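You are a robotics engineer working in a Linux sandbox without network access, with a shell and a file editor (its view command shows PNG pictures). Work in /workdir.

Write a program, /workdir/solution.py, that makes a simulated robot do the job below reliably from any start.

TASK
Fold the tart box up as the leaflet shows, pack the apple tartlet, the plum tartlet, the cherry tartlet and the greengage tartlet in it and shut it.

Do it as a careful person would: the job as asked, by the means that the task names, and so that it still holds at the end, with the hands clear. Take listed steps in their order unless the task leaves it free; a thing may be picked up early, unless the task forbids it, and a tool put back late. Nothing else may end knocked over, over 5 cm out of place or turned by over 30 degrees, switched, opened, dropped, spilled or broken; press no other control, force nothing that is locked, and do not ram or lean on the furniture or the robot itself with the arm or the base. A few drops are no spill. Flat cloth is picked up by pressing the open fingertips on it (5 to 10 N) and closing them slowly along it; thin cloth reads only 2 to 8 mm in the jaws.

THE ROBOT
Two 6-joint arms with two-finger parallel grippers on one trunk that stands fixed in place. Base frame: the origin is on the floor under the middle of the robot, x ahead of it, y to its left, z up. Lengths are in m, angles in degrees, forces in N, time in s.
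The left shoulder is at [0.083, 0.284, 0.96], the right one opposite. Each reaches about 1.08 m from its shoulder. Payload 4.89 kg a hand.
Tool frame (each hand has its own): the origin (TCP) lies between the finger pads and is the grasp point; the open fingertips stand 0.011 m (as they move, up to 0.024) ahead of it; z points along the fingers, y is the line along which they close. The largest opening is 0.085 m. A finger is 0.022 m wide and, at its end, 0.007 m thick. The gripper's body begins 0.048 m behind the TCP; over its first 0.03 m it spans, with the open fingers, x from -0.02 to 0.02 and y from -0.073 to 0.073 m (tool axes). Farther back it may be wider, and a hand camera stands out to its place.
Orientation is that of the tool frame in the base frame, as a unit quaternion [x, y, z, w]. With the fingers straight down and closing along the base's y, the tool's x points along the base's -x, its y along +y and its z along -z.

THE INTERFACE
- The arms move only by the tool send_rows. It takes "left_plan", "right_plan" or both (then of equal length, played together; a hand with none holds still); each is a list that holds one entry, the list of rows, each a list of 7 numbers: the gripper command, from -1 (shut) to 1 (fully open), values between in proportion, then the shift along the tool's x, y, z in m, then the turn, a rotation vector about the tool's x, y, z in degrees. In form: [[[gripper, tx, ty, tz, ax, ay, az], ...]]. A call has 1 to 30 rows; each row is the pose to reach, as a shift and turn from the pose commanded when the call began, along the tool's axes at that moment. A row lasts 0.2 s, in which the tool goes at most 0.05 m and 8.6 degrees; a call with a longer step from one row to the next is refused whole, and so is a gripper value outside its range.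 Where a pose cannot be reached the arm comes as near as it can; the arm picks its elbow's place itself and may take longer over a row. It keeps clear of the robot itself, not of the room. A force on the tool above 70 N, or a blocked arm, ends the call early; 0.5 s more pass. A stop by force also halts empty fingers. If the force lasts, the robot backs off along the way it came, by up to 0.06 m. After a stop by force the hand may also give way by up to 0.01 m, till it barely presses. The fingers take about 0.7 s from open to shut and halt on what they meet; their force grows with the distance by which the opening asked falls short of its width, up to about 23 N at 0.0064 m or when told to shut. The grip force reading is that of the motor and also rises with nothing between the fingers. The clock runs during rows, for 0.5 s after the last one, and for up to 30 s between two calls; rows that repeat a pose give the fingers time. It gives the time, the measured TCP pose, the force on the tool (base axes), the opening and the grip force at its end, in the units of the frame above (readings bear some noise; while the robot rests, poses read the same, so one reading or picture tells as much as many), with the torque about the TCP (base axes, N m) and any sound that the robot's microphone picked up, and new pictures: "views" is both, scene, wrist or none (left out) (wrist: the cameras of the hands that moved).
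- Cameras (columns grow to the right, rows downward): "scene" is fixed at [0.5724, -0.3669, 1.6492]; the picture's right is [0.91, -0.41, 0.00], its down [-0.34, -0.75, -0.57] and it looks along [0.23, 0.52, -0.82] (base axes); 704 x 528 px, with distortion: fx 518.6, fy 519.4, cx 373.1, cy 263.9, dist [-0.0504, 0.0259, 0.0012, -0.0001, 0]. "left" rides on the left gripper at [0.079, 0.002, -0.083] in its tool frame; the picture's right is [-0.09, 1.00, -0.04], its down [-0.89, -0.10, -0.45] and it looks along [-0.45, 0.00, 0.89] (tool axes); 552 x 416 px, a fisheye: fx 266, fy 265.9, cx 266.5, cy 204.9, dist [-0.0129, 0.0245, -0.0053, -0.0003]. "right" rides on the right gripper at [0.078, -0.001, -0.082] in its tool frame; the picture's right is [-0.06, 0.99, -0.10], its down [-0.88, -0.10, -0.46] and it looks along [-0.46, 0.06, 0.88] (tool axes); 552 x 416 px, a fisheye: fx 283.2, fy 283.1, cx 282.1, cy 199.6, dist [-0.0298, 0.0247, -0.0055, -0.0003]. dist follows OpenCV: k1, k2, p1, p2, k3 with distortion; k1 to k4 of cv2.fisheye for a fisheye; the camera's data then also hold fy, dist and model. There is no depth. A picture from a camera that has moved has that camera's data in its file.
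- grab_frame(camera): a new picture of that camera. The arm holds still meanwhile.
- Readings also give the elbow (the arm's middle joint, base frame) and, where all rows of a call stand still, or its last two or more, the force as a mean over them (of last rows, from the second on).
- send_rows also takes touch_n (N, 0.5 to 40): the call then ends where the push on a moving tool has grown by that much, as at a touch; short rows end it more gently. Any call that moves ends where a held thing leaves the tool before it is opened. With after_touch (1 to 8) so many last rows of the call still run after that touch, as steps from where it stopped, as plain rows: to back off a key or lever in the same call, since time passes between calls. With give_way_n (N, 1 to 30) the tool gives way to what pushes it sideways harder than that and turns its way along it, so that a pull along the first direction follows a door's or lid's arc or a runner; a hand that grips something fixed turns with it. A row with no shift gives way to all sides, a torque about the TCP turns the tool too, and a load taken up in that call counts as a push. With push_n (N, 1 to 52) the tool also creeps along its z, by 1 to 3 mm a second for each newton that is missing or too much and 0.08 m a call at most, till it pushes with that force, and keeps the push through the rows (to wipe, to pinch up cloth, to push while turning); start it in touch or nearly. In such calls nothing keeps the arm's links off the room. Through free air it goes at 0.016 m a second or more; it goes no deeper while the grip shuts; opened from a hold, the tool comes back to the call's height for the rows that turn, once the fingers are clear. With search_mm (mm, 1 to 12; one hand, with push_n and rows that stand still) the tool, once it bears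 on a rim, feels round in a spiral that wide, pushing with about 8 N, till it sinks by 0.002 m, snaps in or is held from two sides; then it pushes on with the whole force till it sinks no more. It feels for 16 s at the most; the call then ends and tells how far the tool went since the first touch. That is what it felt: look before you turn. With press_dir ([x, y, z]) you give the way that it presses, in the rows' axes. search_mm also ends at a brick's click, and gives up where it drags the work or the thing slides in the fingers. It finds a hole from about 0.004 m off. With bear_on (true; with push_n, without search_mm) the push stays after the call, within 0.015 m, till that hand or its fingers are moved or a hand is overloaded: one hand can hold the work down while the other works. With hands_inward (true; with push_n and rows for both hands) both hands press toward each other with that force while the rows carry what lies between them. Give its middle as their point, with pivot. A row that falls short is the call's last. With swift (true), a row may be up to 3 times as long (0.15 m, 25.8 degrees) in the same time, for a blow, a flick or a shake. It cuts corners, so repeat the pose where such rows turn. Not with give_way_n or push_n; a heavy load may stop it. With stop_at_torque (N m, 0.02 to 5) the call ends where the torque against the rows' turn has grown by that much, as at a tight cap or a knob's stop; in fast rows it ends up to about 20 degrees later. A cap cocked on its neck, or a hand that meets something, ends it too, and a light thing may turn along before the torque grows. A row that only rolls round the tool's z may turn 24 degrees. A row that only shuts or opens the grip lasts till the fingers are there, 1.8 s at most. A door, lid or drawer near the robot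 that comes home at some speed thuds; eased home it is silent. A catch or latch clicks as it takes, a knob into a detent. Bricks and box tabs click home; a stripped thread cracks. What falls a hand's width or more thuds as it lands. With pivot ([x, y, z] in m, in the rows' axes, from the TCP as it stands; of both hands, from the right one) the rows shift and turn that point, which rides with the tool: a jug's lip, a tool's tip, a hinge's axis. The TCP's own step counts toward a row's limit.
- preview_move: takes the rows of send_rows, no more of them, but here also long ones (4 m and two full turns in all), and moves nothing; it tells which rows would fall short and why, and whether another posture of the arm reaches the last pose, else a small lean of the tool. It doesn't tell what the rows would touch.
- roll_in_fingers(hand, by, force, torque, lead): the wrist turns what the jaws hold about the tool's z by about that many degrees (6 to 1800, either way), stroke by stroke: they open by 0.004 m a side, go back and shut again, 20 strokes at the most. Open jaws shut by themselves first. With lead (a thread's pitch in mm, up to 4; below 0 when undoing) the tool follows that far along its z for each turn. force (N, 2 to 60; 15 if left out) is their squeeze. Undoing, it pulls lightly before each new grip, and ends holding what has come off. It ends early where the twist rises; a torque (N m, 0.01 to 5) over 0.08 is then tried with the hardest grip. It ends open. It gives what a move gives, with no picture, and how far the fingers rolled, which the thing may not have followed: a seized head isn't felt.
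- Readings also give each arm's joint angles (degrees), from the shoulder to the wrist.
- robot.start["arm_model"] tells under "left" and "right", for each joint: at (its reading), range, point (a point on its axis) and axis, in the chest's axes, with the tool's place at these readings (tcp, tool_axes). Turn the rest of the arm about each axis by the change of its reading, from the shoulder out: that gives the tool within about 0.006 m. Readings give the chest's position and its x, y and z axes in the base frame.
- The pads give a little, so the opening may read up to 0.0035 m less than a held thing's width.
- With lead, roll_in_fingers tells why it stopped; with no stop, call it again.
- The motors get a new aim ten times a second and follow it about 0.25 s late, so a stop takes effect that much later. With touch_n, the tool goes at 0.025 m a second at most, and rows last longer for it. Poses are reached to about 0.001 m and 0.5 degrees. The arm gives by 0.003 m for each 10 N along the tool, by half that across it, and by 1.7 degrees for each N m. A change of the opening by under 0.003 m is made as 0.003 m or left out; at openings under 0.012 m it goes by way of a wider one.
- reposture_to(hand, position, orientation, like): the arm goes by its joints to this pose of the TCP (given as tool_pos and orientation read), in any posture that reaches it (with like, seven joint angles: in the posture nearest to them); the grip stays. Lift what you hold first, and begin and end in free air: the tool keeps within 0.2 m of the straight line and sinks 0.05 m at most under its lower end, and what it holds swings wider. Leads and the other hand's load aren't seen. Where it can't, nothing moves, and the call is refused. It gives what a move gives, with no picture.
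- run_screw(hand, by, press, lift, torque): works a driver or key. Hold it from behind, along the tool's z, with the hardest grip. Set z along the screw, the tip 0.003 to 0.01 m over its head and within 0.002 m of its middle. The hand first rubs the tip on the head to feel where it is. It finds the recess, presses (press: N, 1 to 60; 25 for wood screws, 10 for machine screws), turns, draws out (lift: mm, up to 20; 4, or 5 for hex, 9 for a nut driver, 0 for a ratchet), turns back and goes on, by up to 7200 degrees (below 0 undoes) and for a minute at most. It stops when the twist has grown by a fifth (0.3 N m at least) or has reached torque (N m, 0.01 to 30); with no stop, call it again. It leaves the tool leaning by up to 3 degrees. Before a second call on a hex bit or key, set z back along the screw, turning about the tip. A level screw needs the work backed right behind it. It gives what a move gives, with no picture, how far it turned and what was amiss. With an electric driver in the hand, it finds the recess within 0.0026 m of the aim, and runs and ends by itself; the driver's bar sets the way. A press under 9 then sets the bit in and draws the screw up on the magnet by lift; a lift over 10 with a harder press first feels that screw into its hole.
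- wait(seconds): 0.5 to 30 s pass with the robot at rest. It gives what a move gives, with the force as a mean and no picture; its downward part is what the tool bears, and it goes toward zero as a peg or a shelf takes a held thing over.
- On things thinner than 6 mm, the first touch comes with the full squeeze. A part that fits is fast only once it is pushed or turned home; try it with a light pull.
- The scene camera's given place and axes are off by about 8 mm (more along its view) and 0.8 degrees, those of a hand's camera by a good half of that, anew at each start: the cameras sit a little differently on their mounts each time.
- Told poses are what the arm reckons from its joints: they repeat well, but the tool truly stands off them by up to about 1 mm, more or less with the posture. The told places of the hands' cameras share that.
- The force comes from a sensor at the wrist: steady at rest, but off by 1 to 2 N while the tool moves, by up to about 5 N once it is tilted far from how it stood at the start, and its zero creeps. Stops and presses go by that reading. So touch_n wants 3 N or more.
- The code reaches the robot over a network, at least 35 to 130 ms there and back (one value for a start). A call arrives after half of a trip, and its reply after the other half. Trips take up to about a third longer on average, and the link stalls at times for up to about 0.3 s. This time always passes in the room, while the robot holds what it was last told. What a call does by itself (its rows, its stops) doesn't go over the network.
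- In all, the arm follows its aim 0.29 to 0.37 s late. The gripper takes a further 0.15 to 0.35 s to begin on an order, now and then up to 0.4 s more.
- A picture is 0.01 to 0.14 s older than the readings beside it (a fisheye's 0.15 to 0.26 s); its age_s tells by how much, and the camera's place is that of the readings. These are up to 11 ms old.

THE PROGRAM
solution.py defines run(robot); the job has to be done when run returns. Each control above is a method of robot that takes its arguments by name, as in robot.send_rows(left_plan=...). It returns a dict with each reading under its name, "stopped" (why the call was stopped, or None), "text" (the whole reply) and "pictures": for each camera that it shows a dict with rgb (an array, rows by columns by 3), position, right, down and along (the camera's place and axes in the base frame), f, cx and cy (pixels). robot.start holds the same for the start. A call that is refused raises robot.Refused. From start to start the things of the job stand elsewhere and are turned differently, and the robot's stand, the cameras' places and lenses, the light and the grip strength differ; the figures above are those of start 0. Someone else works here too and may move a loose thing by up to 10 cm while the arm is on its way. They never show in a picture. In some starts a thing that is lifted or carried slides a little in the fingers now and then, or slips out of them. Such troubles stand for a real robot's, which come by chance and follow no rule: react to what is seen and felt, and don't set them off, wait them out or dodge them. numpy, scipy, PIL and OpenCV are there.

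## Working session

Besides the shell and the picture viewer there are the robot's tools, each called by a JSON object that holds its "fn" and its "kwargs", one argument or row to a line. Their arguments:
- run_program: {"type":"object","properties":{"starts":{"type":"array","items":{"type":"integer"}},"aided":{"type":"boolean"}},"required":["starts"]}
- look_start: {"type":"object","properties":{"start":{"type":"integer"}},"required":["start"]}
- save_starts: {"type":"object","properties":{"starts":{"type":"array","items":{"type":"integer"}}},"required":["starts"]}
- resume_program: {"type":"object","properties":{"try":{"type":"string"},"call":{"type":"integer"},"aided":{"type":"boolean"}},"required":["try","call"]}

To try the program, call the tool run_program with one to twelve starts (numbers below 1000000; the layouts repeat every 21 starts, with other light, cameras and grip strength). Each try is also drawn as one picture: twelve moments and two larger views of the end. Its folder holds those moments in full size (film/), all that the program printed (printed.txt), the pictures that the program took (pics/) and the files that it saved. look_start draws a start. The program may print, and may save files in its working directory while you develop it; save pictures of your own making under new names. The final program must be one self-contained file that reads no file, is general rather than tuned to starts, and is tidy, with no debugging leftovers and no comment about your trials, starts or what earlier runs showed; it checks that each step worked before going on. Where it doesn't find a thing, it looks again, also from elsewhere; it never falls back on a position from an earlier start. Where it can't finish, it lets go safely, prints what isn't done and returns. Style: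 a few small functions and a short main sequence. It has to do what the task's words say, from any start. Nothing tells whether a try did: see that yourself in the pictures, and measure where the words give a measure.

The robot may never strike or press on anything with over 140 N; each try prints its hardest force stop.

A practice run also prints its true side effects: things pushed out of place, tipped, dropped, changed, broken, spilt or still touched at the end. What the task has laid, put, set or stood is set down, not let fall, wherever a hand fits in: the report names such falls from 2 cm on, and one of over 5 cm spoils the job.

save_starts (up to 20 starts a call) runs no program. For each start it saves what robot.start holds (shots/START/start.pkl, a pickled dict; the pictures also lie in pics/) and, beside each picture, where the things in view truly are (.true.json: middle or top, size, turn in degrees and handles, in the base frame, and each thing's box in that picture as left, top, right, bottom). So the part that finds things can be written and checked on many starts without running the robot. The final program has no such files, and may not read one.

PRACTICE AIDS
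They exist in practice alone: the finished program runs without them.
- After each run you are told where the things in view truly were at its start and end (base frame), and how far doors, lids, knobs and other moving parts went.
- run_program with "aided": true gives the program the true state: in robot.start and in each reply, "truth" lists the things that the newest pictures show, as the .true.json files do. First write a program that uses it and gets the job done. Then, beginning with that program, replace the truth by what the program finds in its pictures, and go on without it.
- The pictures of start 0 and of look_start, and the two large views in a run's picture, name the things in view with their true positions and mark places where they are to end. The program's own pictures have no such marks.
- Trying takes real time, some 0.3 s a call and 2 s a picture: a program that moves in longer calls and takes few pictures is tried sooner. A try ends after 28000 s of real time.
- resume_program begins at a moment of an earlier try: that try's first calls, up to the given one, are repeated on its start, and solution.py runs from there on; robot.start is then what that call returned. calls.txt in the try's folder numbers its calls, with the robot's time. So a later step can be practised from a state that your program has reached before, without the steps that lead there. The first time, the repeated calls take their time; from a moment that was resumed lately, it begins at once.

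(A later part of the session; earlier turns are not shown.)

{"fn": "run_program", "kwargs": {
  "starts": [136,138,128,100,88,116,101,109,131,134],
  "aided": true
}}

```text
start 136: the program ran to its end; ended at 1817 s after 1461 calls; force stops 0; side effects: cherry tartlet was let fall 5 cm into its place; picture: runs/109_start136/film.png
truly, at the start (base frame, m): tart box middle [0.746, 0.252, 0.741], turned 16.0 degrees; apple tartlet middle [0.808, -0.144, 0.761], turned 160.0 degrees; tart box inside top [0.746, 0.254, 0.742], turned 16.0 degrees; plum tartlet middle [0.889, -0.107, 0.761], turned -162.0 degrees; cherry tartlet middle [0.763, -0.068, 0.761], turned -20.0 degrees; greengage tartlet middle [0.831, -0.019, 0.761], turned 21.0 degrees; tart box left back ear middle [0.615, 0.328, 0.741], turned to 0.0 degrees (shut 90.0, open 0.0); tart box left lid wing middle [0.595, 0.435, 0.741], turned to 0.0 degrees (shut 90.0, open 0.0); tart box back wall middle [0.715, 0.357, 0.741], turned to -0.0 degrees (shut 90.0, open 0.0); tart box lid middle [0.686, 0.458, 0.741], turned to -0.0 degrees (shut 90.0, open 0.0); tart box left side middle [0.646, 0.223, 0.741], turned to 0.0 degrees (shut 90.0, open 0.0); tart box lid flap middle [0.658, 0.554, 0.741], turned to 0.0 degrees (shut 90.0, open 0.0); tart box right lid wing middle [0.776, 0.487, 0.741], turned to 0.0 degrees (shut 90.0, open 0.0); tart box right back ear middle [0.816, 0.386, 0.741], turned to 0.0 degrees (shut 90.0, open 0.0); tart box right side middle [0.847, 0.281, 0.741], turned to -0.0 degrees (shut 90.0, open 0.0); tart box left front ear middle [0.676, 0.117, 0.741], turned to -0.0 degrees (shut 90.0, open 0.0)
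truly, at the end (base frame, m): tart box middle [0.747, 0.252, 0.741], turned 16.0 degrees; apple tartlet middle [0.802, -0.169, 0.761], turned 165.0 degrees; tart box inside top [0.746, 0.254, 0.742], turned 16.0 degrees; plum tartlet middle [0.87, -0.112, 0.761], turned -154.0 degrees; cherry tartlet middle [0.749, -0.088, 0.761], turned -15.0 degrees; greengage tartlet middle [0.816, -0.046, 0.761], turned 56.0 degrees; pastry board middle [0.824, -0.066, 0.745], turned 33.0 degrees; tart box inner wall middle [0.793, 0.092, 0.741], turned to -0.0 degrees (shut 90.0, open 0.0); tart box wall top middle [0.785, 0.119, 0.741], turned to -0.0 degrees (shut 90.0, open 0.0); tart box front wall middle [0.777, 0.147, 0.741], turned to 0.0 degrees (shut 90.0, open 0.0); tart box left front ear middle [0.677, 0.117, 0.741], turned to 0.0 degrees (shut 90.0, open 0.0); tart box right front ear middle [0.878, 0.176, 0.741], turned to 0.0 degrees (shut 90.0, open 0.0); tart box left side middle [0.646, 0.223, 0.741], turned to 0.0 degrees (shut 90.0, open 0.0); tart box right side middle [0.847, 0.281, 0.741], turned to 0.0 degrees (shut 90.0, open 0.0); tart box left lid wing middle [0.595, 0.435, 0.741], turned to 0.0 degrees (shut 90.0, open 0.0); tart box lid flap middle [0.659, 0.554, 0.741], turned to 0.0 degrees (shut 90.0, open 0.0)
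truly, parts that move: tart box left back ear turns from 90 (shut) to 0 (open) degrees: 0 at the start, 0 to 0 on the way, 0 at the end; tart box left lid wing turns from 90 (shut) to 0 (open) degrees: 0 at the start, 0 to 0 on the way, 0 at the end; tart box back wall turns from 90 (shut) to 0 (open) degrees: -0 at the start, -0 to -0 on the way, 0 at the end; tart box lid turns from 90 (shut) to 0 (open) degrees: -0 at the start, -0 to -0 on the way, -0 at the end; tart box left side turns from 90 (shut) to 0 (open) degrees: 0 at the start, 0 to 0 on the way, 0 at the end; tart box lid flap turns from 90 (shut) to 0 (open) degrees: 0 at the start, 0 to 0 on the way, 0 at the end; tart box right lid wing turns from 90 (shut) to 0 (open) degrees: 0 at the start, 0 to 0 on the way, 0 at the end; tart box right back ear turns from 90 (shut) to 0 (open) degrees: 0 at the start, 0 to 0 on the way, 0 at the end

start 138: the program ran to its end; ended at 1397 s after 1042 calls; force stops 0; side effects: apple tartlet was let fall 4 cm into its place; picture: runs/109_start138/film.png
truly, at the start (base frame, m): tart box middle [0.726, 0.116, 0.741], turned -9.0 degrees; apple tartlet middle [1.059, -0.214, 0.762], turned 102.0 degrees; tart box inside top [0.726, 0.118, 0.742], turned -9.0 degrees; plum tartlet middle [1.018, -0.125, 0.762], turned -13.0 degrees; cherry tartlet middle [0.977, -0.26, 0.762], turned 120.0 degrees; greengage tartlet middle [0.927, -0.164, 0.762], turned 102.0 degrees; tart box left back ear middle [0.64, 0.241, 0.741], turned to 0.0 degrees (shut 90.0, open 0.0); tart box left side middle [0.623, 0.133, 0.741], turned to -0.0 degrees (shut 90.0, open 0.0); tart box back wall middle [0.743, 0.225, 0.741], turned to -0.0 degrees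 (shut 90.0, open 0.0); tart box left lid wing middle [0.667, 0.346, 0.741], turned to 0.0 degrees (shut 90.0, open 0.0); tart box left front ear middle [0.606, 0.024, 0.741], turned to -0.0 degrees (shut 90.0, open 0.0); tart box lid middle [0.76, 0.328, 0.741], turned to 0.0 degrees (shut 90.0, open 0.0); tart box front wall middle [0.709, 0.008, 0.741], turned to -0.0 degrees (shut 90.0, open 0.0); tart box right back ear middle [0.846, 0.208, 0.741], turned to 0.0 degrees (shut 90.0, open 0.0); tart box right side middle [0.829, 0.1, 0.741], turned to -0.0 degrees (shut 90.0, open 0.0); tart box wall top middle [0.704, -0.021, 0.741], turned to -0.0 degrees (shut 90.0, open 0.0)
truly, at the end (base frame, m): tart box middle [0.726, 0.116, 0.741], turned -9.0 degrees; apple tartlet middle [1.06, -0.227, 0.762], turned 99.0 degrees; tart box inside top [0.726, 0.118, 0.743], turned -9.0 degrees; plum tartlet middle [0.998, -0.192, 0.762], turned -13.0 degrees; cherry tartlet middle [0.997, -0.261, 0.762], turned 120.0 degrees; greengage tartlet middle [0.942, -0.161, 0.762], turned 96.0 degrees; pastry board middle [1.002, -0.19, 0.746], turned -65.0 degrees; tart box right front ear middle [0.812, -0.009, 0.741], turned to -0.0 degrees (shut 90.0, open 0.0); tart box inner wall middle [0.7, -0.049, 0.741], turned to 0.0 degrees (shut 90.0, open 0.0); tart box wall top middle [0.704, -0.021, 0.741], turned to 0.0 degrees (shut 90.0, open 0.0); tart box right side middle [0.829, 0.1, 0.741], turned to 0.0 degrees (shut 90.0, open 0.0); tart box front wall middle [0.709, 0.008, 0.741], turned to -0.0 degrees (shut 90.0, open 0.0); tart box right back ear middle [0.846, 0.208, 0.741], turned to 0.0 degrees (shut 90.0, open 0.0); tart box left front ear middle [0.606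, 0.024, 0.741], turned to -0.0 degrees (shut 90.0, open 0.0)
truly, parts that move: tart box left back ear turns from 90 (shut) to 0 (open) degrees: 0 at the start, 0 to 0 on the way, 0 at the end; tart box left side turns from 90 (shut) to 0 (open) degrees: -0 at the start, -0 to -0 on the way, 0 at the end; tart box back wall turns from 90 (shut) to 0 (open) degrees: -0 at the start, -0 to -0 on the way, 0 at the end; tart box left lid wing turns from 90 (shut) to 0 (open) degrees: 0 at the start, 0 to 0 on the way, 0 at the end; tart box left front ear turns from 90 (shut) to 0 (open) degrees: -0 at the start, -0 to -0 on the way, -0 at the end; tart box lid turns from 90 (shut) to 0 (open) degrees: 0 at the start, 0 to 0 on the way, -0 at the end; tart box front wall turns from 90 (shut) to 0 (open) degrees: -0 at the start, -0 to -0 on the way, -0 at the end; tart box right back ear turns from 90 (shut) to 0 (open) degrees: 0 at the start, 0 to 0 on the way, 0 at the end

start 128: the program ran to its end; ended at 1522 s after 1051 calls; force stops 0; side effects: none; picture: runs/109_start128/film.png
truly, at the start (base frame, m): tart box middle [0.796, 0.131, 0.747], turned 15.0 degrees; apple tartlet middle [0.872, -0.261, 0.769], turned 123.0 degrees; tart box inside top [0.796, 0.133, 0.748], turned 15.0 degrees; plum tartlet middle [0.818, -0.388, 0.769], turned 68.0 degrees; cherry tartlet middle [0.898, -0.338, 0.769], turned -4.0 degrees; greengage tartlet middle [0.785, -0.304, 0.769], turned 113.0 degrees; tart box left back ear middle [0.667, 0.208, 0.747], turned to 0.0 degrees (shut 90.0, open 0.0); tart box left lid wing middle [0.648, 0.315, 0.747], turned to 0.0 degrees (shut 90.0, open 0.0); tart box left side middle [0.696, 0.103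, 0.747], turned to -0.0 degrees (shut 90.0, open 0.0); tart box back wall middle [0.767, 0.237, 0.747], turned to -0.0 degrees (shut 90.0, open 0.0); tart box lid middle [0.739, 0.337, 0.747], turned to 0.0 degrees (shut 90.0, open 0.0); tart box left front ear middle [0.725, -0.003, 0.747], turned to -0.0 degrees (shut 90.0, open 0.0); pastry board middle [0.859, -0.312, 0.752], turned -66.0 degrees; tart box lid flap middle [0.713, 0.434, 0.747], turned to 0.0 degrees (shut 90.0, open 0.0)
truly, at the end (base frame, m): tart box middle [0.796, 0.131, 0.747], turned 15.0 degrees; apple tartlet middle [0.865, -0.245, 0.769], turned 120.0 degrees; tart box inside top [0.796, 0.133, 0.748], turned 15.0 degrees; plum tartlet middle [0.815, -0.37, 0.769], turned 75.0 degrees; cherry tartlet middle [0.889, -0.319, 0.769], turned 0.0 degrees; greengage tartlet middle [0.785, -0.285, 0.769], turned 105.0 degrees; pastry board middle [0.859, -0.312, 0.752], turned -66.0 degrees; tart box inner wall middle [0.841, -0.03, 0.747], turned to 0.0 degrees (shut 90.0, open 0.0); tart box wall top middle [0.833, -0.003, 0.747], turned to 0.0 degrees (shut 90.0, open 0.0); tart box left front ear middle [0.725, -0.003, 0.747], turned to -0.0 degrees (shut 90.0, open 0.0); tart box front wall middle [0.826, 0.025, 0.747], turned to -0.0 degrees (shut 90.0, open 0.0); tart box right front ear middle [0.927, 0.053, 0.747], turned to -0.0 degrees (shut 90.0, open 0.0); tart box left side middle [0.696, 0.103, 0.747], turned to 0.0 degrees (shut 90.0, open 0.0); leaflet middle [1.076, 0.048, 0.878], turned -103.0 degrees; tart box lid flap middle [0.713, 0.434, 0.747], turned to 0.0 degrees (shut 90.0, open 0.0)
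truly, parts that move: tart box left back ear turns from 90 (shut) to 0 (open) degrees: 0 at the start, 0 to 0 on the way, 0 at the end; tart box left lid wing turns from 90 (shut) to 0 (open) degrees: 0 at the start, 0 to 0 on the way, 0 at the end; tart box left side turns from 90 (shut) to 0 (open) degrees: -0 at the start, -0 to -0 on the way, 0 at the end; tart box back wall turns from 90 (shut) to 0 (open) degrees: -0 at the start, -0 to -0 on the way, 0 at the end; tart box lid turns from 90 (shut) to 0 (open) degrees: 0 at the start, 0 to 0 on the way, 0 at the end; tart box left front ear turns from 90 (shut) to 0 (open) degrees: -0 at the start, -0 to -0 on the way, -0 at the end; tart box lid flap turns from 90 (shut) to 0 (open) degrees: 0 at the start, 0 to 0 on the way, 0 at the end; tart box right lid wing turns from 90 (shut) to 0 (open) degrees: 0 at the start, 0 to 0 on the way, 0 at the end

start 100: the program ran to its end; ended at 1553 s after 1174 calls; force stops 0; side effects: none; picture: runs/109_start100/film.png
truly, at the start (base frame, m): tart box middle [0.772, 0.359, 0.739], turned 46.0 degrees; apple tartlet middle [0.942, -0.089, 0.759], turned 175.0 degrees; tart box inside top [0.771, 0.36, 0.741], turned 46.0 degrees; plum tartlet middle [1.015, -0.03, 0.759], turned 84.0 degrees; cherry tartlet middle [0.952, 0.048, 0.759], turned 83.0 degrees; greengage tartlet middle [0.892, -0.023, 0.759], turned 96.0 degrees; tart box left back ear middle [0.621, 0.359, 0.739], turned to 0.0 degrees (shut 90.0, open 0.0); tart box left side middle [0.699, 0.283, 0.739], turned to 0.0 degrees (shut 90.0, open 0.0); tart box back wall middle [0.693, 0.435, 0.739], turned to -0.0 degrees (shut 90.0, open 0.0); tart box left lid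 wing middle [0.55, 0.442, 0.739], turned to 0.0 degrees (shut 90.0, open 0.0); tart box lid middle [0.617, 0.507, 0.739], turned to -0.0 degrees (shut 90.0, open 0.0); tart box right back ear middle [0.766, 0.51, 0.739], turned to 0.0 degrees (shut 90.0, open 0.0); tart box left front ear middle [0.779, 0.207, 0.739], turned to -0.0 degrees (shut 90.0, open 0.0); tart box right side middle [0.844, 0.434, 0.739], turned to -0.0 degrees (shut 90.0, open 0.0); tart box front wall middle [0.851, 0.283, 0.739], turned to -0.0 degrees (shut 90.0, open 0.0); tart box right lid wing middle [0.68, 0.578, 0.739], turned to 0.0 degrees (shut 90.0, open 0.0)
truly, at the end (base frame, m): tart box middle [0.772, 0.359, 0.739], turned 46.0 degrees; apple tartlet middle [0.928, -0.076, 0.759], turned 177.0 degrees; tart box inside top [0.771, 0.36, 0.741], turned 46.0 degrees; plum tartlet middle [1.03, -0.001, 0.759], turned 81.0 degrees; cherry tartlet middle [0.953, 0.072, 0.759], turned 87.0 degrees; greengage tartlet middle [0.876, -0.025, 0.759], turned 87.0 degrees; pastry board middle [0.955, -0.005, 0.744], turned 42.0 degrees; tart box left front ear middle [0.779, 0.207, 0.739], turned to 0.0 degrees (shut 90.0, open 0.0); tart box inner wall middle [0.892, 0.243, 0.739], turned to -0.0 degrees (shut 90.0, open 0.0); tart box wall top middle [0.872, 0.263, 0.739], turned to -0.0 degrees (shut 90.0, open 0.0); tart box front wall middle [0.851, 0.283, 0.739], turned to 0.0 degrees (shut 90.0, open 0.0); tart box lid flap middle [0.546, 0.577, 0.739], turned to 0.0 degrees (shut 90.0, open 0.0); tart box left side middle [0.699, 0.283, 0.739], turned to 0.0 degrees (shut 90.0, open 0.0); tart box left lid wing middle [0.55, 0.442, 0.739], turned to 0.0 degrees (shut 90.0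, open 0.0); tart box lid middle [0.618, 0.507, 0.739], turned to -0.0 degrees (shut 90.0, open 0.0); tart box right front ear middle [0.924, 0.358, 0.739], turned to 0.0 degrees (shut 90.0, open 0.0)
truly, parts that move: tart box left back ear turns from 90 (shut) to 0 (open) degrees: 0 at the start, 0 to 0 on the way, 0 at the end; tart box left side turns from 90 (shut) to 0 (open) degrees: 0 at the start, 0 to 0 on the way, 0 at the end; tart box back wall turns from 90 (shut) to 0 (open) degrees: -0 at the start, -0 to -0 on the way, 0 at the end; tart box left lid wing turns from 90 (shut) to 0 (open) degrees: 0 at the start, 0 to 0 on the way, 0 at the end; tart box lid turns from 90 (shut) to 0 (open) degrees: -0 at the start, -0 to -0 on the way, -0 at the end; tart box right back ear turns from 90 (shut) to 0 (open) degrees: 0 at the start, 0 to 0 on the way, 0 at the end; tart box left front ear turns from 90 (shut) to 0 (open) degrees: -0 at the start, -0 to -0 on the way, 0 at the end; tart box right side turns from 90 (shut) to 0 (open) degrees: -0 at the start, -0 to -0 on the way, 0 at the end

start 88: the program ran to its end; ended at 1515 s after 1221 calls; force stops 0; side effects: none; picture: runs/109_start88/film.png
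truly, at the start (base frame, m): tart box middle [0.811, 0.059, 0.734], turned -12.0 degrees; apple tartlet middle [0.901, -0.302, 0.754], turned -109.0 degrees; tart box inside top [0.812, 0.061, 0.736], turned -12.0 degrees; plum tartlet middle [0.857, -0.192, 0.754], turned -71.0 degrees; cherry tartlet middle [0.774, -0.299, 0.754], turned 151.0 degrees; greengage tartlet middle [0.766, -0.233, 0.754], turned -67.0 degrees; tart box left side middle [0.709, 0.081, 0.734], turned to -0.0 degrees (shut 90.0, open 0.0); pastry board middle [0.835, -0.253, 0.738], turned 97.0 degrees; tart box left front ear middle [0.686, -0.026, 0.734], turned to -0.0 degrees (shut 90.0, open 0.0); tart box left back ear middle [0.732, 0.188, 0.734], turned to 0.0 degrees (shut 90.0, open 0.0); tart box inner wall middle [0.776, -0.104, 0.734], turned to 0.0 degrees (shut 90.0, open 0.0); tart box wall top middle [0.782, -0.076, 0.734], turned to -0.0 degrees (shut 90.0, open 0.0); tart box left lid wing middle [0.766, 0.292, 0.734], turned to 0.0 degrees (shut 90.0, open 0.0); tart box front wall middle [0.788, -0.048, 0.734], turned to -0.0 degrees (shut 90.0, open 0.0); tart box back wall middle [0.835, 0.166, 0.734], turned to -0.0 degrees (shut 90.0, open 0.0)
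truly, at the end (base frame, m): tart box middle [0.812, 0.059, 0.734], turned -12.0 degrees; apple tartlet middle [0.902, -0.317, 0.754], turned -105.0 degrees; tart box inside top [0.812, 0.061, 0.736], turned -12.0 degrees; plum tartlet middle [0.856, -0.231, 0.754], turned -75.0 degrees; cherry tartlet middle [0.747, -0.327, 0.754], turned 150.0 degrees; greengage tartlet middle [0.739, -0.262, 0.754], turned -60.0 degrees; pastry board middle [0.835, -0.253, 0.738], turned 97.0 degrees; tart box inner wall middle [0.776, -0.104, 0.734], turned to -0.0 degrees (shut 90.0, open 0.0); tart box wall top middle [0.782, -0.077, 0.734], turned to -0.0 degrees (shut 90.0, open 0.0); tart box front wall middle [0.788, -0.048, 0.734], turned to 0.0 degrees (shut 90.0, open 0.0); tart box right front ear middle [0.89, -0.071, 0.734], turned to 0.0 degrees (shut 90.0, open 0.0); tart box left front ear middle [0.686, -0.026, 0.734], turned to 0.0 degrees (shut 90.0, open 0.0); tart box right side middle [0.914, 0.037, 0.734], turned to 0.0 degrees (shut 90.0, open 0.0); tart box left side middle [0.709, 0.081, 0.734], turned to 0.0 degrees (shut 90.0, open 0.0)
truly, parts that move: tart box left side turns from 90 (shut) to 0 (open) degrees: -0 at the start, -0 to -0 on the way, 0 at the end; tart box left front ear turns from 90 (shut) to 0 (open) degrees: -0 at the start, -0 to -0 on the way, 0 at the end; tart box left back ear turns from 90 (shut) to 0 (open) degrees: 0 at the start, 0 to 0 on the way, 0 at the end; tart box inner wall turns from 90 (shut) to 0 (open) degrees: 0 at the start, 0 to 0 on the way, -0 at the end; tart box wall top turns from 90 (shut) to 0 (open) degrees: -0 at the start, -0 to -0 on the way, -0 at the end; tart box left lid wing turns from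 90 (shut) to 0 (open) degrees: 0 at the start, 0 to 0 on the way, 0 at the end; tart box front wall turns from 90 (shut) to 0 (open) degrees: -0 at the start, -0 to -0 on the way, 0 at the end; tart box back wall turns from 90 (shut) to 0 (open) degrees: -0 at the start, -0 to -0 on the way, 0 at the end

start 116: the program ran to its end; ended at 1730 s after 1312 calls; force stops 0; side effects: apple tartlet broken; plum tartlet broken; picture: runs/109_start116/film.png
truly, at the start (base frame, m): tart box middle [0.791, 0.231, 0.734], turned 173.0 degrees; apple tartlet middle [0.946, -0.165, 0.755], turned -161.0 degrees; tart box inside top [0.791, 0.229, 0.736], turned 173.0 degrees; plum tartlet middle [1.063, -0.243, 0.755], turned 142.0 degrees; cherry tartlet middle [1.013, -0.141, 0.755], turned -121.0 degrees; greengage tartlet middle [1.0, -0.286, 0.755], turned 115.0 degrees; tart box right side middle [0.687, 0.243, 0.734], turned to -0.0 degrees (shut 90.0, open 0.0); tart box right back ear middle [0.674, 0.134, 0.734], turned to 0.0 degrees (shut 90.0, open 0.0); tart box right front ear middle [0.7, 0.352, 0.734], turned to -0.0 degrees (shut 90.0, open 0.0); tart box back wall middle [0.778, 0.122, 0.734], turned to -0.0 degrees (shut 90.0, open 0.0); tart box right lid wing middle [0.672, 0.026, 0.734], turned to 0.0 degrees (shut 90.0, open 0.0); tart box front wall middle [0.804, 0.34, 0.734], turned to -0.0 degrees (shut 90.0, open 0.0); tart box lid middle [0.766, 0.018, 0.734], turned to 0.0 degrees (shut 90.0, open 0.0); tart box wall top middle [0.807, 0.368, 0.734], turned to -0.0 degrees (shut 90.0, open 0.0); tart box left side middle [0.895, 0.218, 0.734], turned to -0.0 degrees (shut 90.0, open 0.0); tart box inner wall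 middle [0.811, 0.397, 0.734], turned to 0.0 degrees (shut 90.0, open 0.0)
truly, at the end (base frame, m): tart box middle [0.791, 0.23, 0.734], turned 173.0 degrees; apple tartlet middle [0.974, -0.173, 0.755], turned -162.0 degrees; tart box inside top [0.791, 0.229, 0.736], turned 173.0 degrees; plum tartlet middle [1.088, -0.264, 0.755], turned 132.0 degrees; cherry tartlet middle [1.036, -0.16, 0.755], turned -128.0 degrees; greengage tartlet middle [1.028, -0.299, 0.755], turned 125.0 degrees; pastry board middle [1.003, -0.214, 0.739], turned -154.0 degrees; tart box lid flap middle [0.754, -0.081, 0.734], turned to -0.0 degrees (shut 90.0, open 0.0); tart box left lid wing middle [0.859, 0.003, 0.734], turned to 0.0 degrees (shut 90.0, open 0.0); tart box lid middle [0.766, 0.018, 0.734], turned to 0.0 degrees (shut 90.0, open 0.0)
truly, parts that move: tart box right side turns from 90 (shut) to 0 (open) degrees: -0 at the start, -0 to -0 on the way, 0 at the end; tart box right back ear turns from 90 (shut) to 0 (open) degrees: 0 at the start, 0 to 0 on the way, 0 at the end; tart box right front ear turns from 90 (shut) to 0 (open) degrees: -0 at the start, -0 to -0 on the way, 0 at the end; tart box back wall turns from 90 (shut) to 0 (open) degrees: -0 at the start, -0 to -0 on the way, -0 at the end; tart box right lid wing turns from 90 (shut) to 0 (open) degrees: 0 at the start, 0 to 0 on the way, 0 at the end; tart box front wall turns from 90 (shut) to 0 (open) degrees: -0 at the start, -0 to -0 on the way, 0 at the end; tart box lid turns from 90 (shut) to 0 (open) degrees: 0 at the start, 0 to 0 on the way, 0 at the end; tart box wall top turns from 90 (shut) to 0 (open) degrees: -0 at the start, -0 to -0 on the way, -0 at the end

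start 101: the program ran to its end; ended at 1969 s after 1544 calls; force stops 0; side effects: greengage tartlet broken; picture: runs/109_start101/film.png
truly, at the start (base frame, m): tart box middle [0.697, 0.223, 0.737], turned -8.0 degrees; apple tartlet middle [0.815, -0.226, 0.759], turned 31.0 degrees; tart box inside top [0.698, 0.225, 0.738], turned -8.0 degrees; plum tartlet middle [0.898, -0.132, 0.759], turned 92.0 degrees; cherry tartlet middle [0.825, -0.062, 0.759], turned 115.0 degrees; greengage tartlet middle [0.745, -0.176, 0.759], turned 64.0 degrees; tart box back wall middle [0.713, 0.332, 0.737], turned to -0.0 degrees (shut 90.0, open 0.0); tart box right side middle [0.801, 0.209, 0.737], turned to -0.0 degrees (shut 90.0, open 0.0); tart box left side middle [0.594, 0.238, 0.737], turned to -0.0 degrees (shut 90.0, open 0.0); tart box right back ear middle [0.816, 0.317, 0.737], turned to 0.0 degrees (shut 90.0, open 0.0); tart box left back ear middle [0.609, 0.346, 0.737], turned to 0.0 degrees (shut 90.0, open 0.0); tart box front wall middle [0.682, 0.115, 0.737], turned to -0.0 degrees (shut 90.0, open 0.0); tart box wall top middle [0.678, 0.086, 0.737], turned to -0.0 degrees (shut 90.0, open 0.0); tart box right front ear middle [0.785, 0.1, 0.737], turned to -0.0 degrees (shut 90.0, open 0.0); tart box left front ear middle [0.578, 0.129, 0.737], turned to -0.0 degrees (shut 90.0, open 0.0); tart box lid middle [0.727, 0.436, 0.737], turned to 0.0 degrees (shut 90.0, open 0.0)
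truly, at the end (base frame, m): tart box middle [0.697, 0.223, 0.737], turned -8.0 degrees; apple tartlet middle [0.812, -0.214, 0.759], turned 33.0 degrees; tart box inside top [0.698, 0.225, 0.738], turned -8.0 degrees; plum tartlet middle [0.908, -0.126, 0.759], turned 87.0 degrees; cherry tartlet middle [0.823, -0.05, 0.759], turned 111.0 degrees; greengage tartlet middle [0.745, -0.162, 0.759], turned 67.0 degrees; pastry board middle [0.811, -0.158, 0.742], turned 134.0 degrees; tart box inner wall middle [0.674, 0.058, 0.737], turned to 0.0 degrees (shut 90.0, open 0.0); tart box wall top middle [0.678, 0.086, 0.737], turned to 0.0 degrees (shut 90.0, open 0.0); tart box right front ear middle [0.785, 0.1, 0.737], turned to -0.0 degrees (shut 90.0, open 0.0); tart box front wall middle [0.682, 0.115, 0.737], turned to -0.0 degrees (shut 90.0, open 0.0); tart box left front ear middle [0.578, 0.129, 0.737], turned to -0.0 degrees (shut 90.0, open 0.0); tart box right side middle [0.801, 0.209, 0.737], turned to 0.0 degrees (shut 90.0, open 0.0); tart box left lid wing middle [0.634, 0.452, 0.737], turned to 0.0 degrees (shut 90.0, open 0.0); tart box left back ear middle [0.609, 0.346, 0.737], turned to 0.0 degrees (shut 90.0, open 0.0)
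truly, parts that move: tart box back wall turns from 90 (shut) to 0 (open) degrees: -0 at the start, -0 to -0 on the way, 0 at the end; tart box right side turns from 90 (shut) to 0 (open) degrees: -0 at the start, -0 to -0 on the way, 0 at the end; tart box left side turns from 90 (shut) to 0 (open) degrees: -0 at the start, -0 to -0 on the way, 0 at the end; tart box right back ear turns from 90 (shut) to 0 (open) degrees: 0 at the start, 0 to 0 on the way, 0 at the end; tart box left back ear turns from 90 (shut) to 0 (open) degrees: 0 at the start, 0 to 0 on the way, 0 at the end; tart box front wall turns from 90 (shut) to 0 (open) degrees: -0 at the start, -0 to -0 on the way, -0 at the end; tart box wall top turns from 90 (shut) to 0 (open) degrees: -0 at the start, -0 to -0 on the way, 0 at the end; tart box right front ear turns from 90 (shut) to 0 (open) degrees: -0 at the start, -0 to -0 on the way, -0 at the end

start 109: the program ran to its end; ended at 1433 s after 1106 calls; force stops 0; side effects: greengage tartlet was let fall 4 cm into its place; picture: runs/109_start109/film.png
truly, at the start (base frame, m): tart box middle [0.811, 0.059, 0.734], turned -12.0 degrees; apple tartlet middle [0.901, -0.302, 0.754], turned -109.0 degrees; tart box inside top [0.812, 0.061, 0.736], turned -12.0 degrees; plum tartlet middle [0.857, -0.192, 0.754], turned -71.0 degrees; cherry tartlet middle [0.774, -0.299, 0.754], turned 151.0 degrees; greengage tartlet middle [0.766, -0.233, 0.754], turned -67.0 degrees; pastry board middle [0.835, -0.253, 0.738], turned 97.0 degrees; tart box left side middle [0.709, 0.081, 0.734], turned to -0.0 degrees (shut 90.0, open 0.0); tart box left front ear middle [0.686, -0.026, 0.734], turned to -0.0 degrees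 (shut 90.0, open 0.0); tart box inner wall middle [0.776, -0.104, 0.734], turned to 0.0 degrees (shut 90.0, open 0.0); tart box left back ear middle [0.732, 0.188, 0.734], turned to 0.0 degrees (shut 90.0, open 0.0); tart box wall top middle [0.782, -0.076, 0.734], turned to -0.0 degrees (shut 90.0, open 0.0); tart box front wall middle [0.788, -0.048, 0.734], turned to -0.0 degrees (shut 90.0, open 0.0); tart box back wall middle [0.835, 0.166, 0.734], turned to -0.0 degrees (shut 90.0, open 0.0); tart box left lid wing middle [0.766, 0.292, 0.734], turned to 0.0 degrees (shut 90.0, open 0.0); tart box right front ear middle [0.89, -0.071, 0.734], turned to -0.0 degrees (shut 90.0, open 0.0)
truly, at the end (base frame, m): tart box middle [0.811, 0.059, 0.734], turned -12.0 degrees; apple tartlet middle [0.899, -0.284, 0.754], turned -105.0 degrees; tart box inside top [0.812, 0.061, 0.736], turned -12.0 degrees; plum tartlet middle [0.855, -0.176, 0.754], turned -75.0 degrees; cherry tartlet middle [0.789, -0.286, 0.754], turned 150.0 degrees; greengage tartlet middle [0.781, -0.217, 0.754], turned -60.0 degrees; pastry board middle [0.835, -0.253, 0.738], turned 97.0 degrees; tart box inner wall middle [0.776, -0.104, 0.734], turned to 0.0 degrees (shut 90.0, open 0.0); tart box wall top middle [0.782, -0.076, 0.734], turned to 0.0 degrees (shut 90.0, open 0.0); tart box front wall middle [0.788, -0.048, 0.734], turned to -0.0 degrees (shut 90.0, open 0.0); tart box right front ear middle [0.89, -0.071, 0.734], turned to -0.0 degrees (shut 90.0, open 0.0); tart box left front ear middle [0.686, -0.026, 0.734], turned to -0.0 degrees (shut 90.0, open 0.0); tart box right side middle [0.914, 0.037, 0.734], turned to 0.0 degrees (shut 90.0, open 0.0); tart box left side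 middle [0.709, 0.081, 0.734], turned to 0.0 degrees (shut 90.0, open 0.0); tart box back wall middle [0.835, 0.166, 0.734], turned to 0.0 degrees (shut 90.0, open 0.0); tart box right back ear middle [0.937, 0.144, 0.734], turned to 0.0 degrees (shut 90.0, open 0.0)
truly, parts that move: tart box left side turns from 90 (shut) to 0 (open) degrees: -0 at the start, -0 to -0 on the way, 0 at the end; tart box left front ear turns from 90 (shut) to 0 (open) degrees: -0 at the start, -0 to -0 on the way, -0 at the end; tart box inner wall turns from 90 (shut) to 0 (open) degrees: 0 at the start, 0 to 0 on the way, 0 at the end; tart box left back ear turns from 90 (shut) to 0 (open) degrees: 0 at the start, 0 to 0 on the way, 0 at the end; tart box wall top turns from 90 (shut) to 0 (open) degrees: -0 at the start, -0 to -0 on the way, 0 at the end; tart box front wall turns from 90 (shut) to 0 (open) degrees: -0 at the start, -0 to -0 on the way, -0 at the end; tart box back wall turns from 90 (shut) to 0 (open) degrees: -0 at the start, -0 to -0 on the way, 0 at the end; tart box left lid wing turns from 90 (shut) to 0 (open) degrees: 0 at the start, 0 to 0 on the way, 0 at the end

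start 131: the program ran to its end; ended at 1648 s after 1329 calls; force stops 0; side effects: none; picture: runs/109_start131/film.png
truly, at the start (base frame, m): tart box middle [0.812, 0.379, 0.737], turned 23.0 degrees; apple tartlet middle [0.953, 0.021, 0.757], turned 134.0 degrees; tart box inside top [0.811, 0.38, 0.738], turned 23.0 degrees; plum tartlet middle [1.022, 0.001, 0.757], turned -158.0 degrees; cherry tartlet middle [0.903, -0.04, 0.757], turned -2.0 degrees; greengage tartlet middle [0.955, -0.125, 0.757], turned 21.0 degrees; tart box left side middle [0.716, 0.338, 0.737], turned to -0.0 degrees (shut 90.0, open 0.0); tart box left front ear middle [0.759, 0.237, 0.737], turned to -0.0 degrees (shut 90.0, open 0.0); tart box left back ear middle [0.673, 0.439, 0.737], turned to 0.0 degrees (shut 90.0, open 0.0); tart box front wall middle [0.855, 0.278, 0.737], turned to -0.0 degrees (shut 90.0, open 0.0); tart box back wall middle [0.77, 0.48, 0.737], turned to -0.0 degrees (shut 90.0, open 0.0); tart box wall top middle [0.866, 0.251, 0.737], turned to -0.0 degrees (shut 90.0, open 0.0); tart box inner wall middle [0.877, 0.225, 0.737], turned to -0.0 degrees (shut 90.0, open 0.0); tart box left lid wing middle [0.641, 0.543, 0.737], turned to 0.0 degrees (shut 90.0, open 0.0); tart box right side middle [0.909, 0.419, 0.737], turned to -0.0 degrees (shut 90.0, open 0.0); tart box lid middle [0.729, 0.576, 0.737], turned to -0.0 degrees (shut 90.0, open 0.0)
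truly, at the end (base frame, m): tart box middle [0.812, 0.379, 0.737], turned 23.0 degrees; apple tartlet middle [0.967, -0.003, 0.757], turned 140.0 degrees; tart box inside top [0.812, 0.38, 0.738], turned 23.0 degrees; plum tartlet middle [1.054, -0.02, 0.757], turned -158.0 degrees; cherry tartlet middle [0.929, -0.042, 0.757], turned -10.0 degrees; greengage tartlet middle [0.971, -0.133, 0.757], turned 24.0 degrees; pastry board middle [0.96, -0.04, 0.741], turned -41.0 degrees; tart box inner wall middle [0.877, 0.225, 0.737], turned to 0.0 degrees (shut 90.0, open 0.0); tart box left lid wing middle [0.641, 0.543, 0.737], turned to -0.0 degrees (shut 90.0, open 0.0); tart box wall top middle [0.866, 0.251, 0.737], turned to 0.0 degrees (shut 90.0, open 0.0); tart box left back ear middle [0.673, 0.439, 0.737], turned to 0.0 degrees (shut 90.0, open 0.0); tart box left front ear middle [0.759, 0.237, 0.737], turned to -0.0 degrees (shut 90.0, open 0.0); tart box front wall middle [0.855, 0.278, 0.737], turned to -0.0 degrees (shut 90.0, open 0.0); tart box lid flap middle [0.69, 0.668, 0.737], turned to 0.0 degrees (shut 90.0, open 0.0); tart box lid middle [0.729, 0.576, 0.737], turned to -0.0 degrees (shut 90.0, open 0.0)
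truly, parts that move: tart box left side turns from 90 (shut) to 0 (open) degrees: -0 at the start, -0 to -0 on the way, 0 at the end; tart box left front ear turns from 90 (shut) to 0 (open) degrees: -0 at the start, -0 to -0 on the way, -0 at the end; tart box left back ear turns from 90 (shut) to 0 (open) degrees: 0 at the start, 0 to 0 on the way, 0 at the end; tart box front wall turns from 90 (shut) to 0 (open) degrees: -0 at the start, -0 to -0 on the way, -0 at the end; tart box back wall turns from 90 (shut) to 0 (open) degrees: -0 at the start, -0 to -0 on the way, 0 at the end; tart box wall top turns from 90 (shut) to 0 (open) degrees: -0 at the start, -0 to -0 on the way, 0 at the end; tart box inner wall turns from 90 (shut) to 0 (open) degrees: -0 at the start, -0 to -0 on the way, 0 at the end; tart box left lid wing turns from 90 (shut) to 0 (open) degrees: 0 at the start, 0 to 0 on the way, -0 at the end

start 134: the program ran to its end; ended at 900 s after 628 calls; force stops 0; side effects: none; picture: runs/109_start134/film.png
truly, at the start (base frame, m): tart box middle [0.815, 0.09, 0.734], turned 34.0 degrees; apple tartlet middle [0.9, -0.331, 0.755], turned -69.0 degrees; tart box inside top [0.814, 0.091, 0.736], turned 34.0 degrees; plum tartlet middle [0.881, -0.164, 0.755], turned -128.0 degrees; cherry tartlet middle [0.956, -0.212, 0.755], turned -158.0 degrees; greengage tartlet middle [0.835, -0.28, 0.755], turned -172.0 degrees; tart box left lid wing middle [0.616, 0.219, 0.734], turned to 0.0 degrees (shut 90.0, open 0.0); tart box left back ear middle [0.667, 0.123, 0.734], turned to 0.0 degrees (shut 90.0, open 0.0); tart box lid middle [0.696, 0.268, 0.734], turned to -0.0 degrees (shut 90.0, open 0.0); tart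 box back wall middle [0.754, 0.181, 0.734], turned to -0.0 degrees (shut 90.0, open 0.0); tart box lid flap middle [0.641, 0.351, 0.734], turned to 0.0 degrees (shut 90.0, open 0.0); tart box left side middle [0.727, 0.032, 0.734], turned to 0.0 degrees (shut 90.0, open 0.0); tart box right lid wing middle [0.773, 0.323, 0.734], turned to 0.0 degrees (shut 90.0, open 0.0); tart box right back ear middle [0.841, 0.239, 0.734], turned to 0.0 degrees (shut 90.0, open 0.0); tart box right side middle [0.902, 0.148, 0.734], turned to -0.0 degrees (shut 90.0, open 0.0); tart box left front ear middle [0.789, -0.06, 0.734], turned to -0.0 degrees (shut 90.0, open 0.0)
truly, at the end (base frame, m): tart box middle [0.815, 0.09, 0.734], turned 34.0 degrees; apple tartlet middle [0.898, -0.347, 0.755], turned -75.0 degrees; tart box inside top [0.814, 0.091, 0.736], turned 34.0 degrees; plum tartlet middle [0.876, -0.182, 0.755], turned -121.0 degrees; cherry tartlet middle [0.938, -0.209, 0.755], turned -165.0 degrees; greengage tartlet middle [0.888, -0.244, 0.755], turned -171.0 degrees; pastry board middle [0.893, -0.247, 0.739], turned -28.0 degrees; tart box left front ear middle [0.789, -0.06, 0.734], turned to 0.0 degrees (shut 90.0, open 0.0); tart box inner wall middle [0.907, -0.049, 0.734], turned to -0.0 degrees (shut 90.0, open 0.0); tart box wall top middle [0.891, -0.026, 0.734], turned to -0.0 degrees (shut 90.0, open 0.0); tart box front wall middle [0.876, -0.002, 0.734], turned to 0.0 degrees (shut 90.0, open 0.0); tart box left side middle [0.728, 0.032, 0.734], turned to 0.0 degrees (shut 90.0, open 0.0); tart box right front ear middle [0.963, 0.056, 0.734], turned to 0.0 degrees (shut 90.0, open 0.0); tart box right side middle [0.902, 0.148, 0.734],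 turned to 0.0 degrees (shut 90.0, open 0.0); tart box left back ear middle [0.667, 0.123, 0.734], turned to 0.0 degrees (shut 90.0, open 0.0)
truly, parts that move: tart box left lid wing turns from 90 (shut) to 0 (open) degrees: 0 at the start, 0 to 0 on the way, 0 at the end; tart box left back ear turns from 90 (shut) to 0 (open) degrees: 0 at the start, 0 to 0 on the way, 0 at the end; tart box lid turns from 90 (shut) to 0 (open) degrees: -0 at the start, -0 to -0 on the way, -0 at the end; tart box back wall turns from 90 (shut) to 0 (open) degrees: -0 at the start, -0 to -0 on the way, 0 at the end; tart box lid flap turns from 90 (shut) to 0 (open) degrees: 0 at the start, 0 to 0 on the way, 0 at the end; tart box left side turns from 90 (shut) to 0 (open) degrees: 0 at the start, 0 to 0 on the way, 0 at the end; tart box right lid wing turns from 90 (shut) to 0 (open) degrees: 0 at the start, 0 to 0 on the way, 0 at the end; tart box right back ear turns from 90 (shut) to 0 (open) degrees: 0 at the start, 0 to 0 on the way, 0 at the end
```

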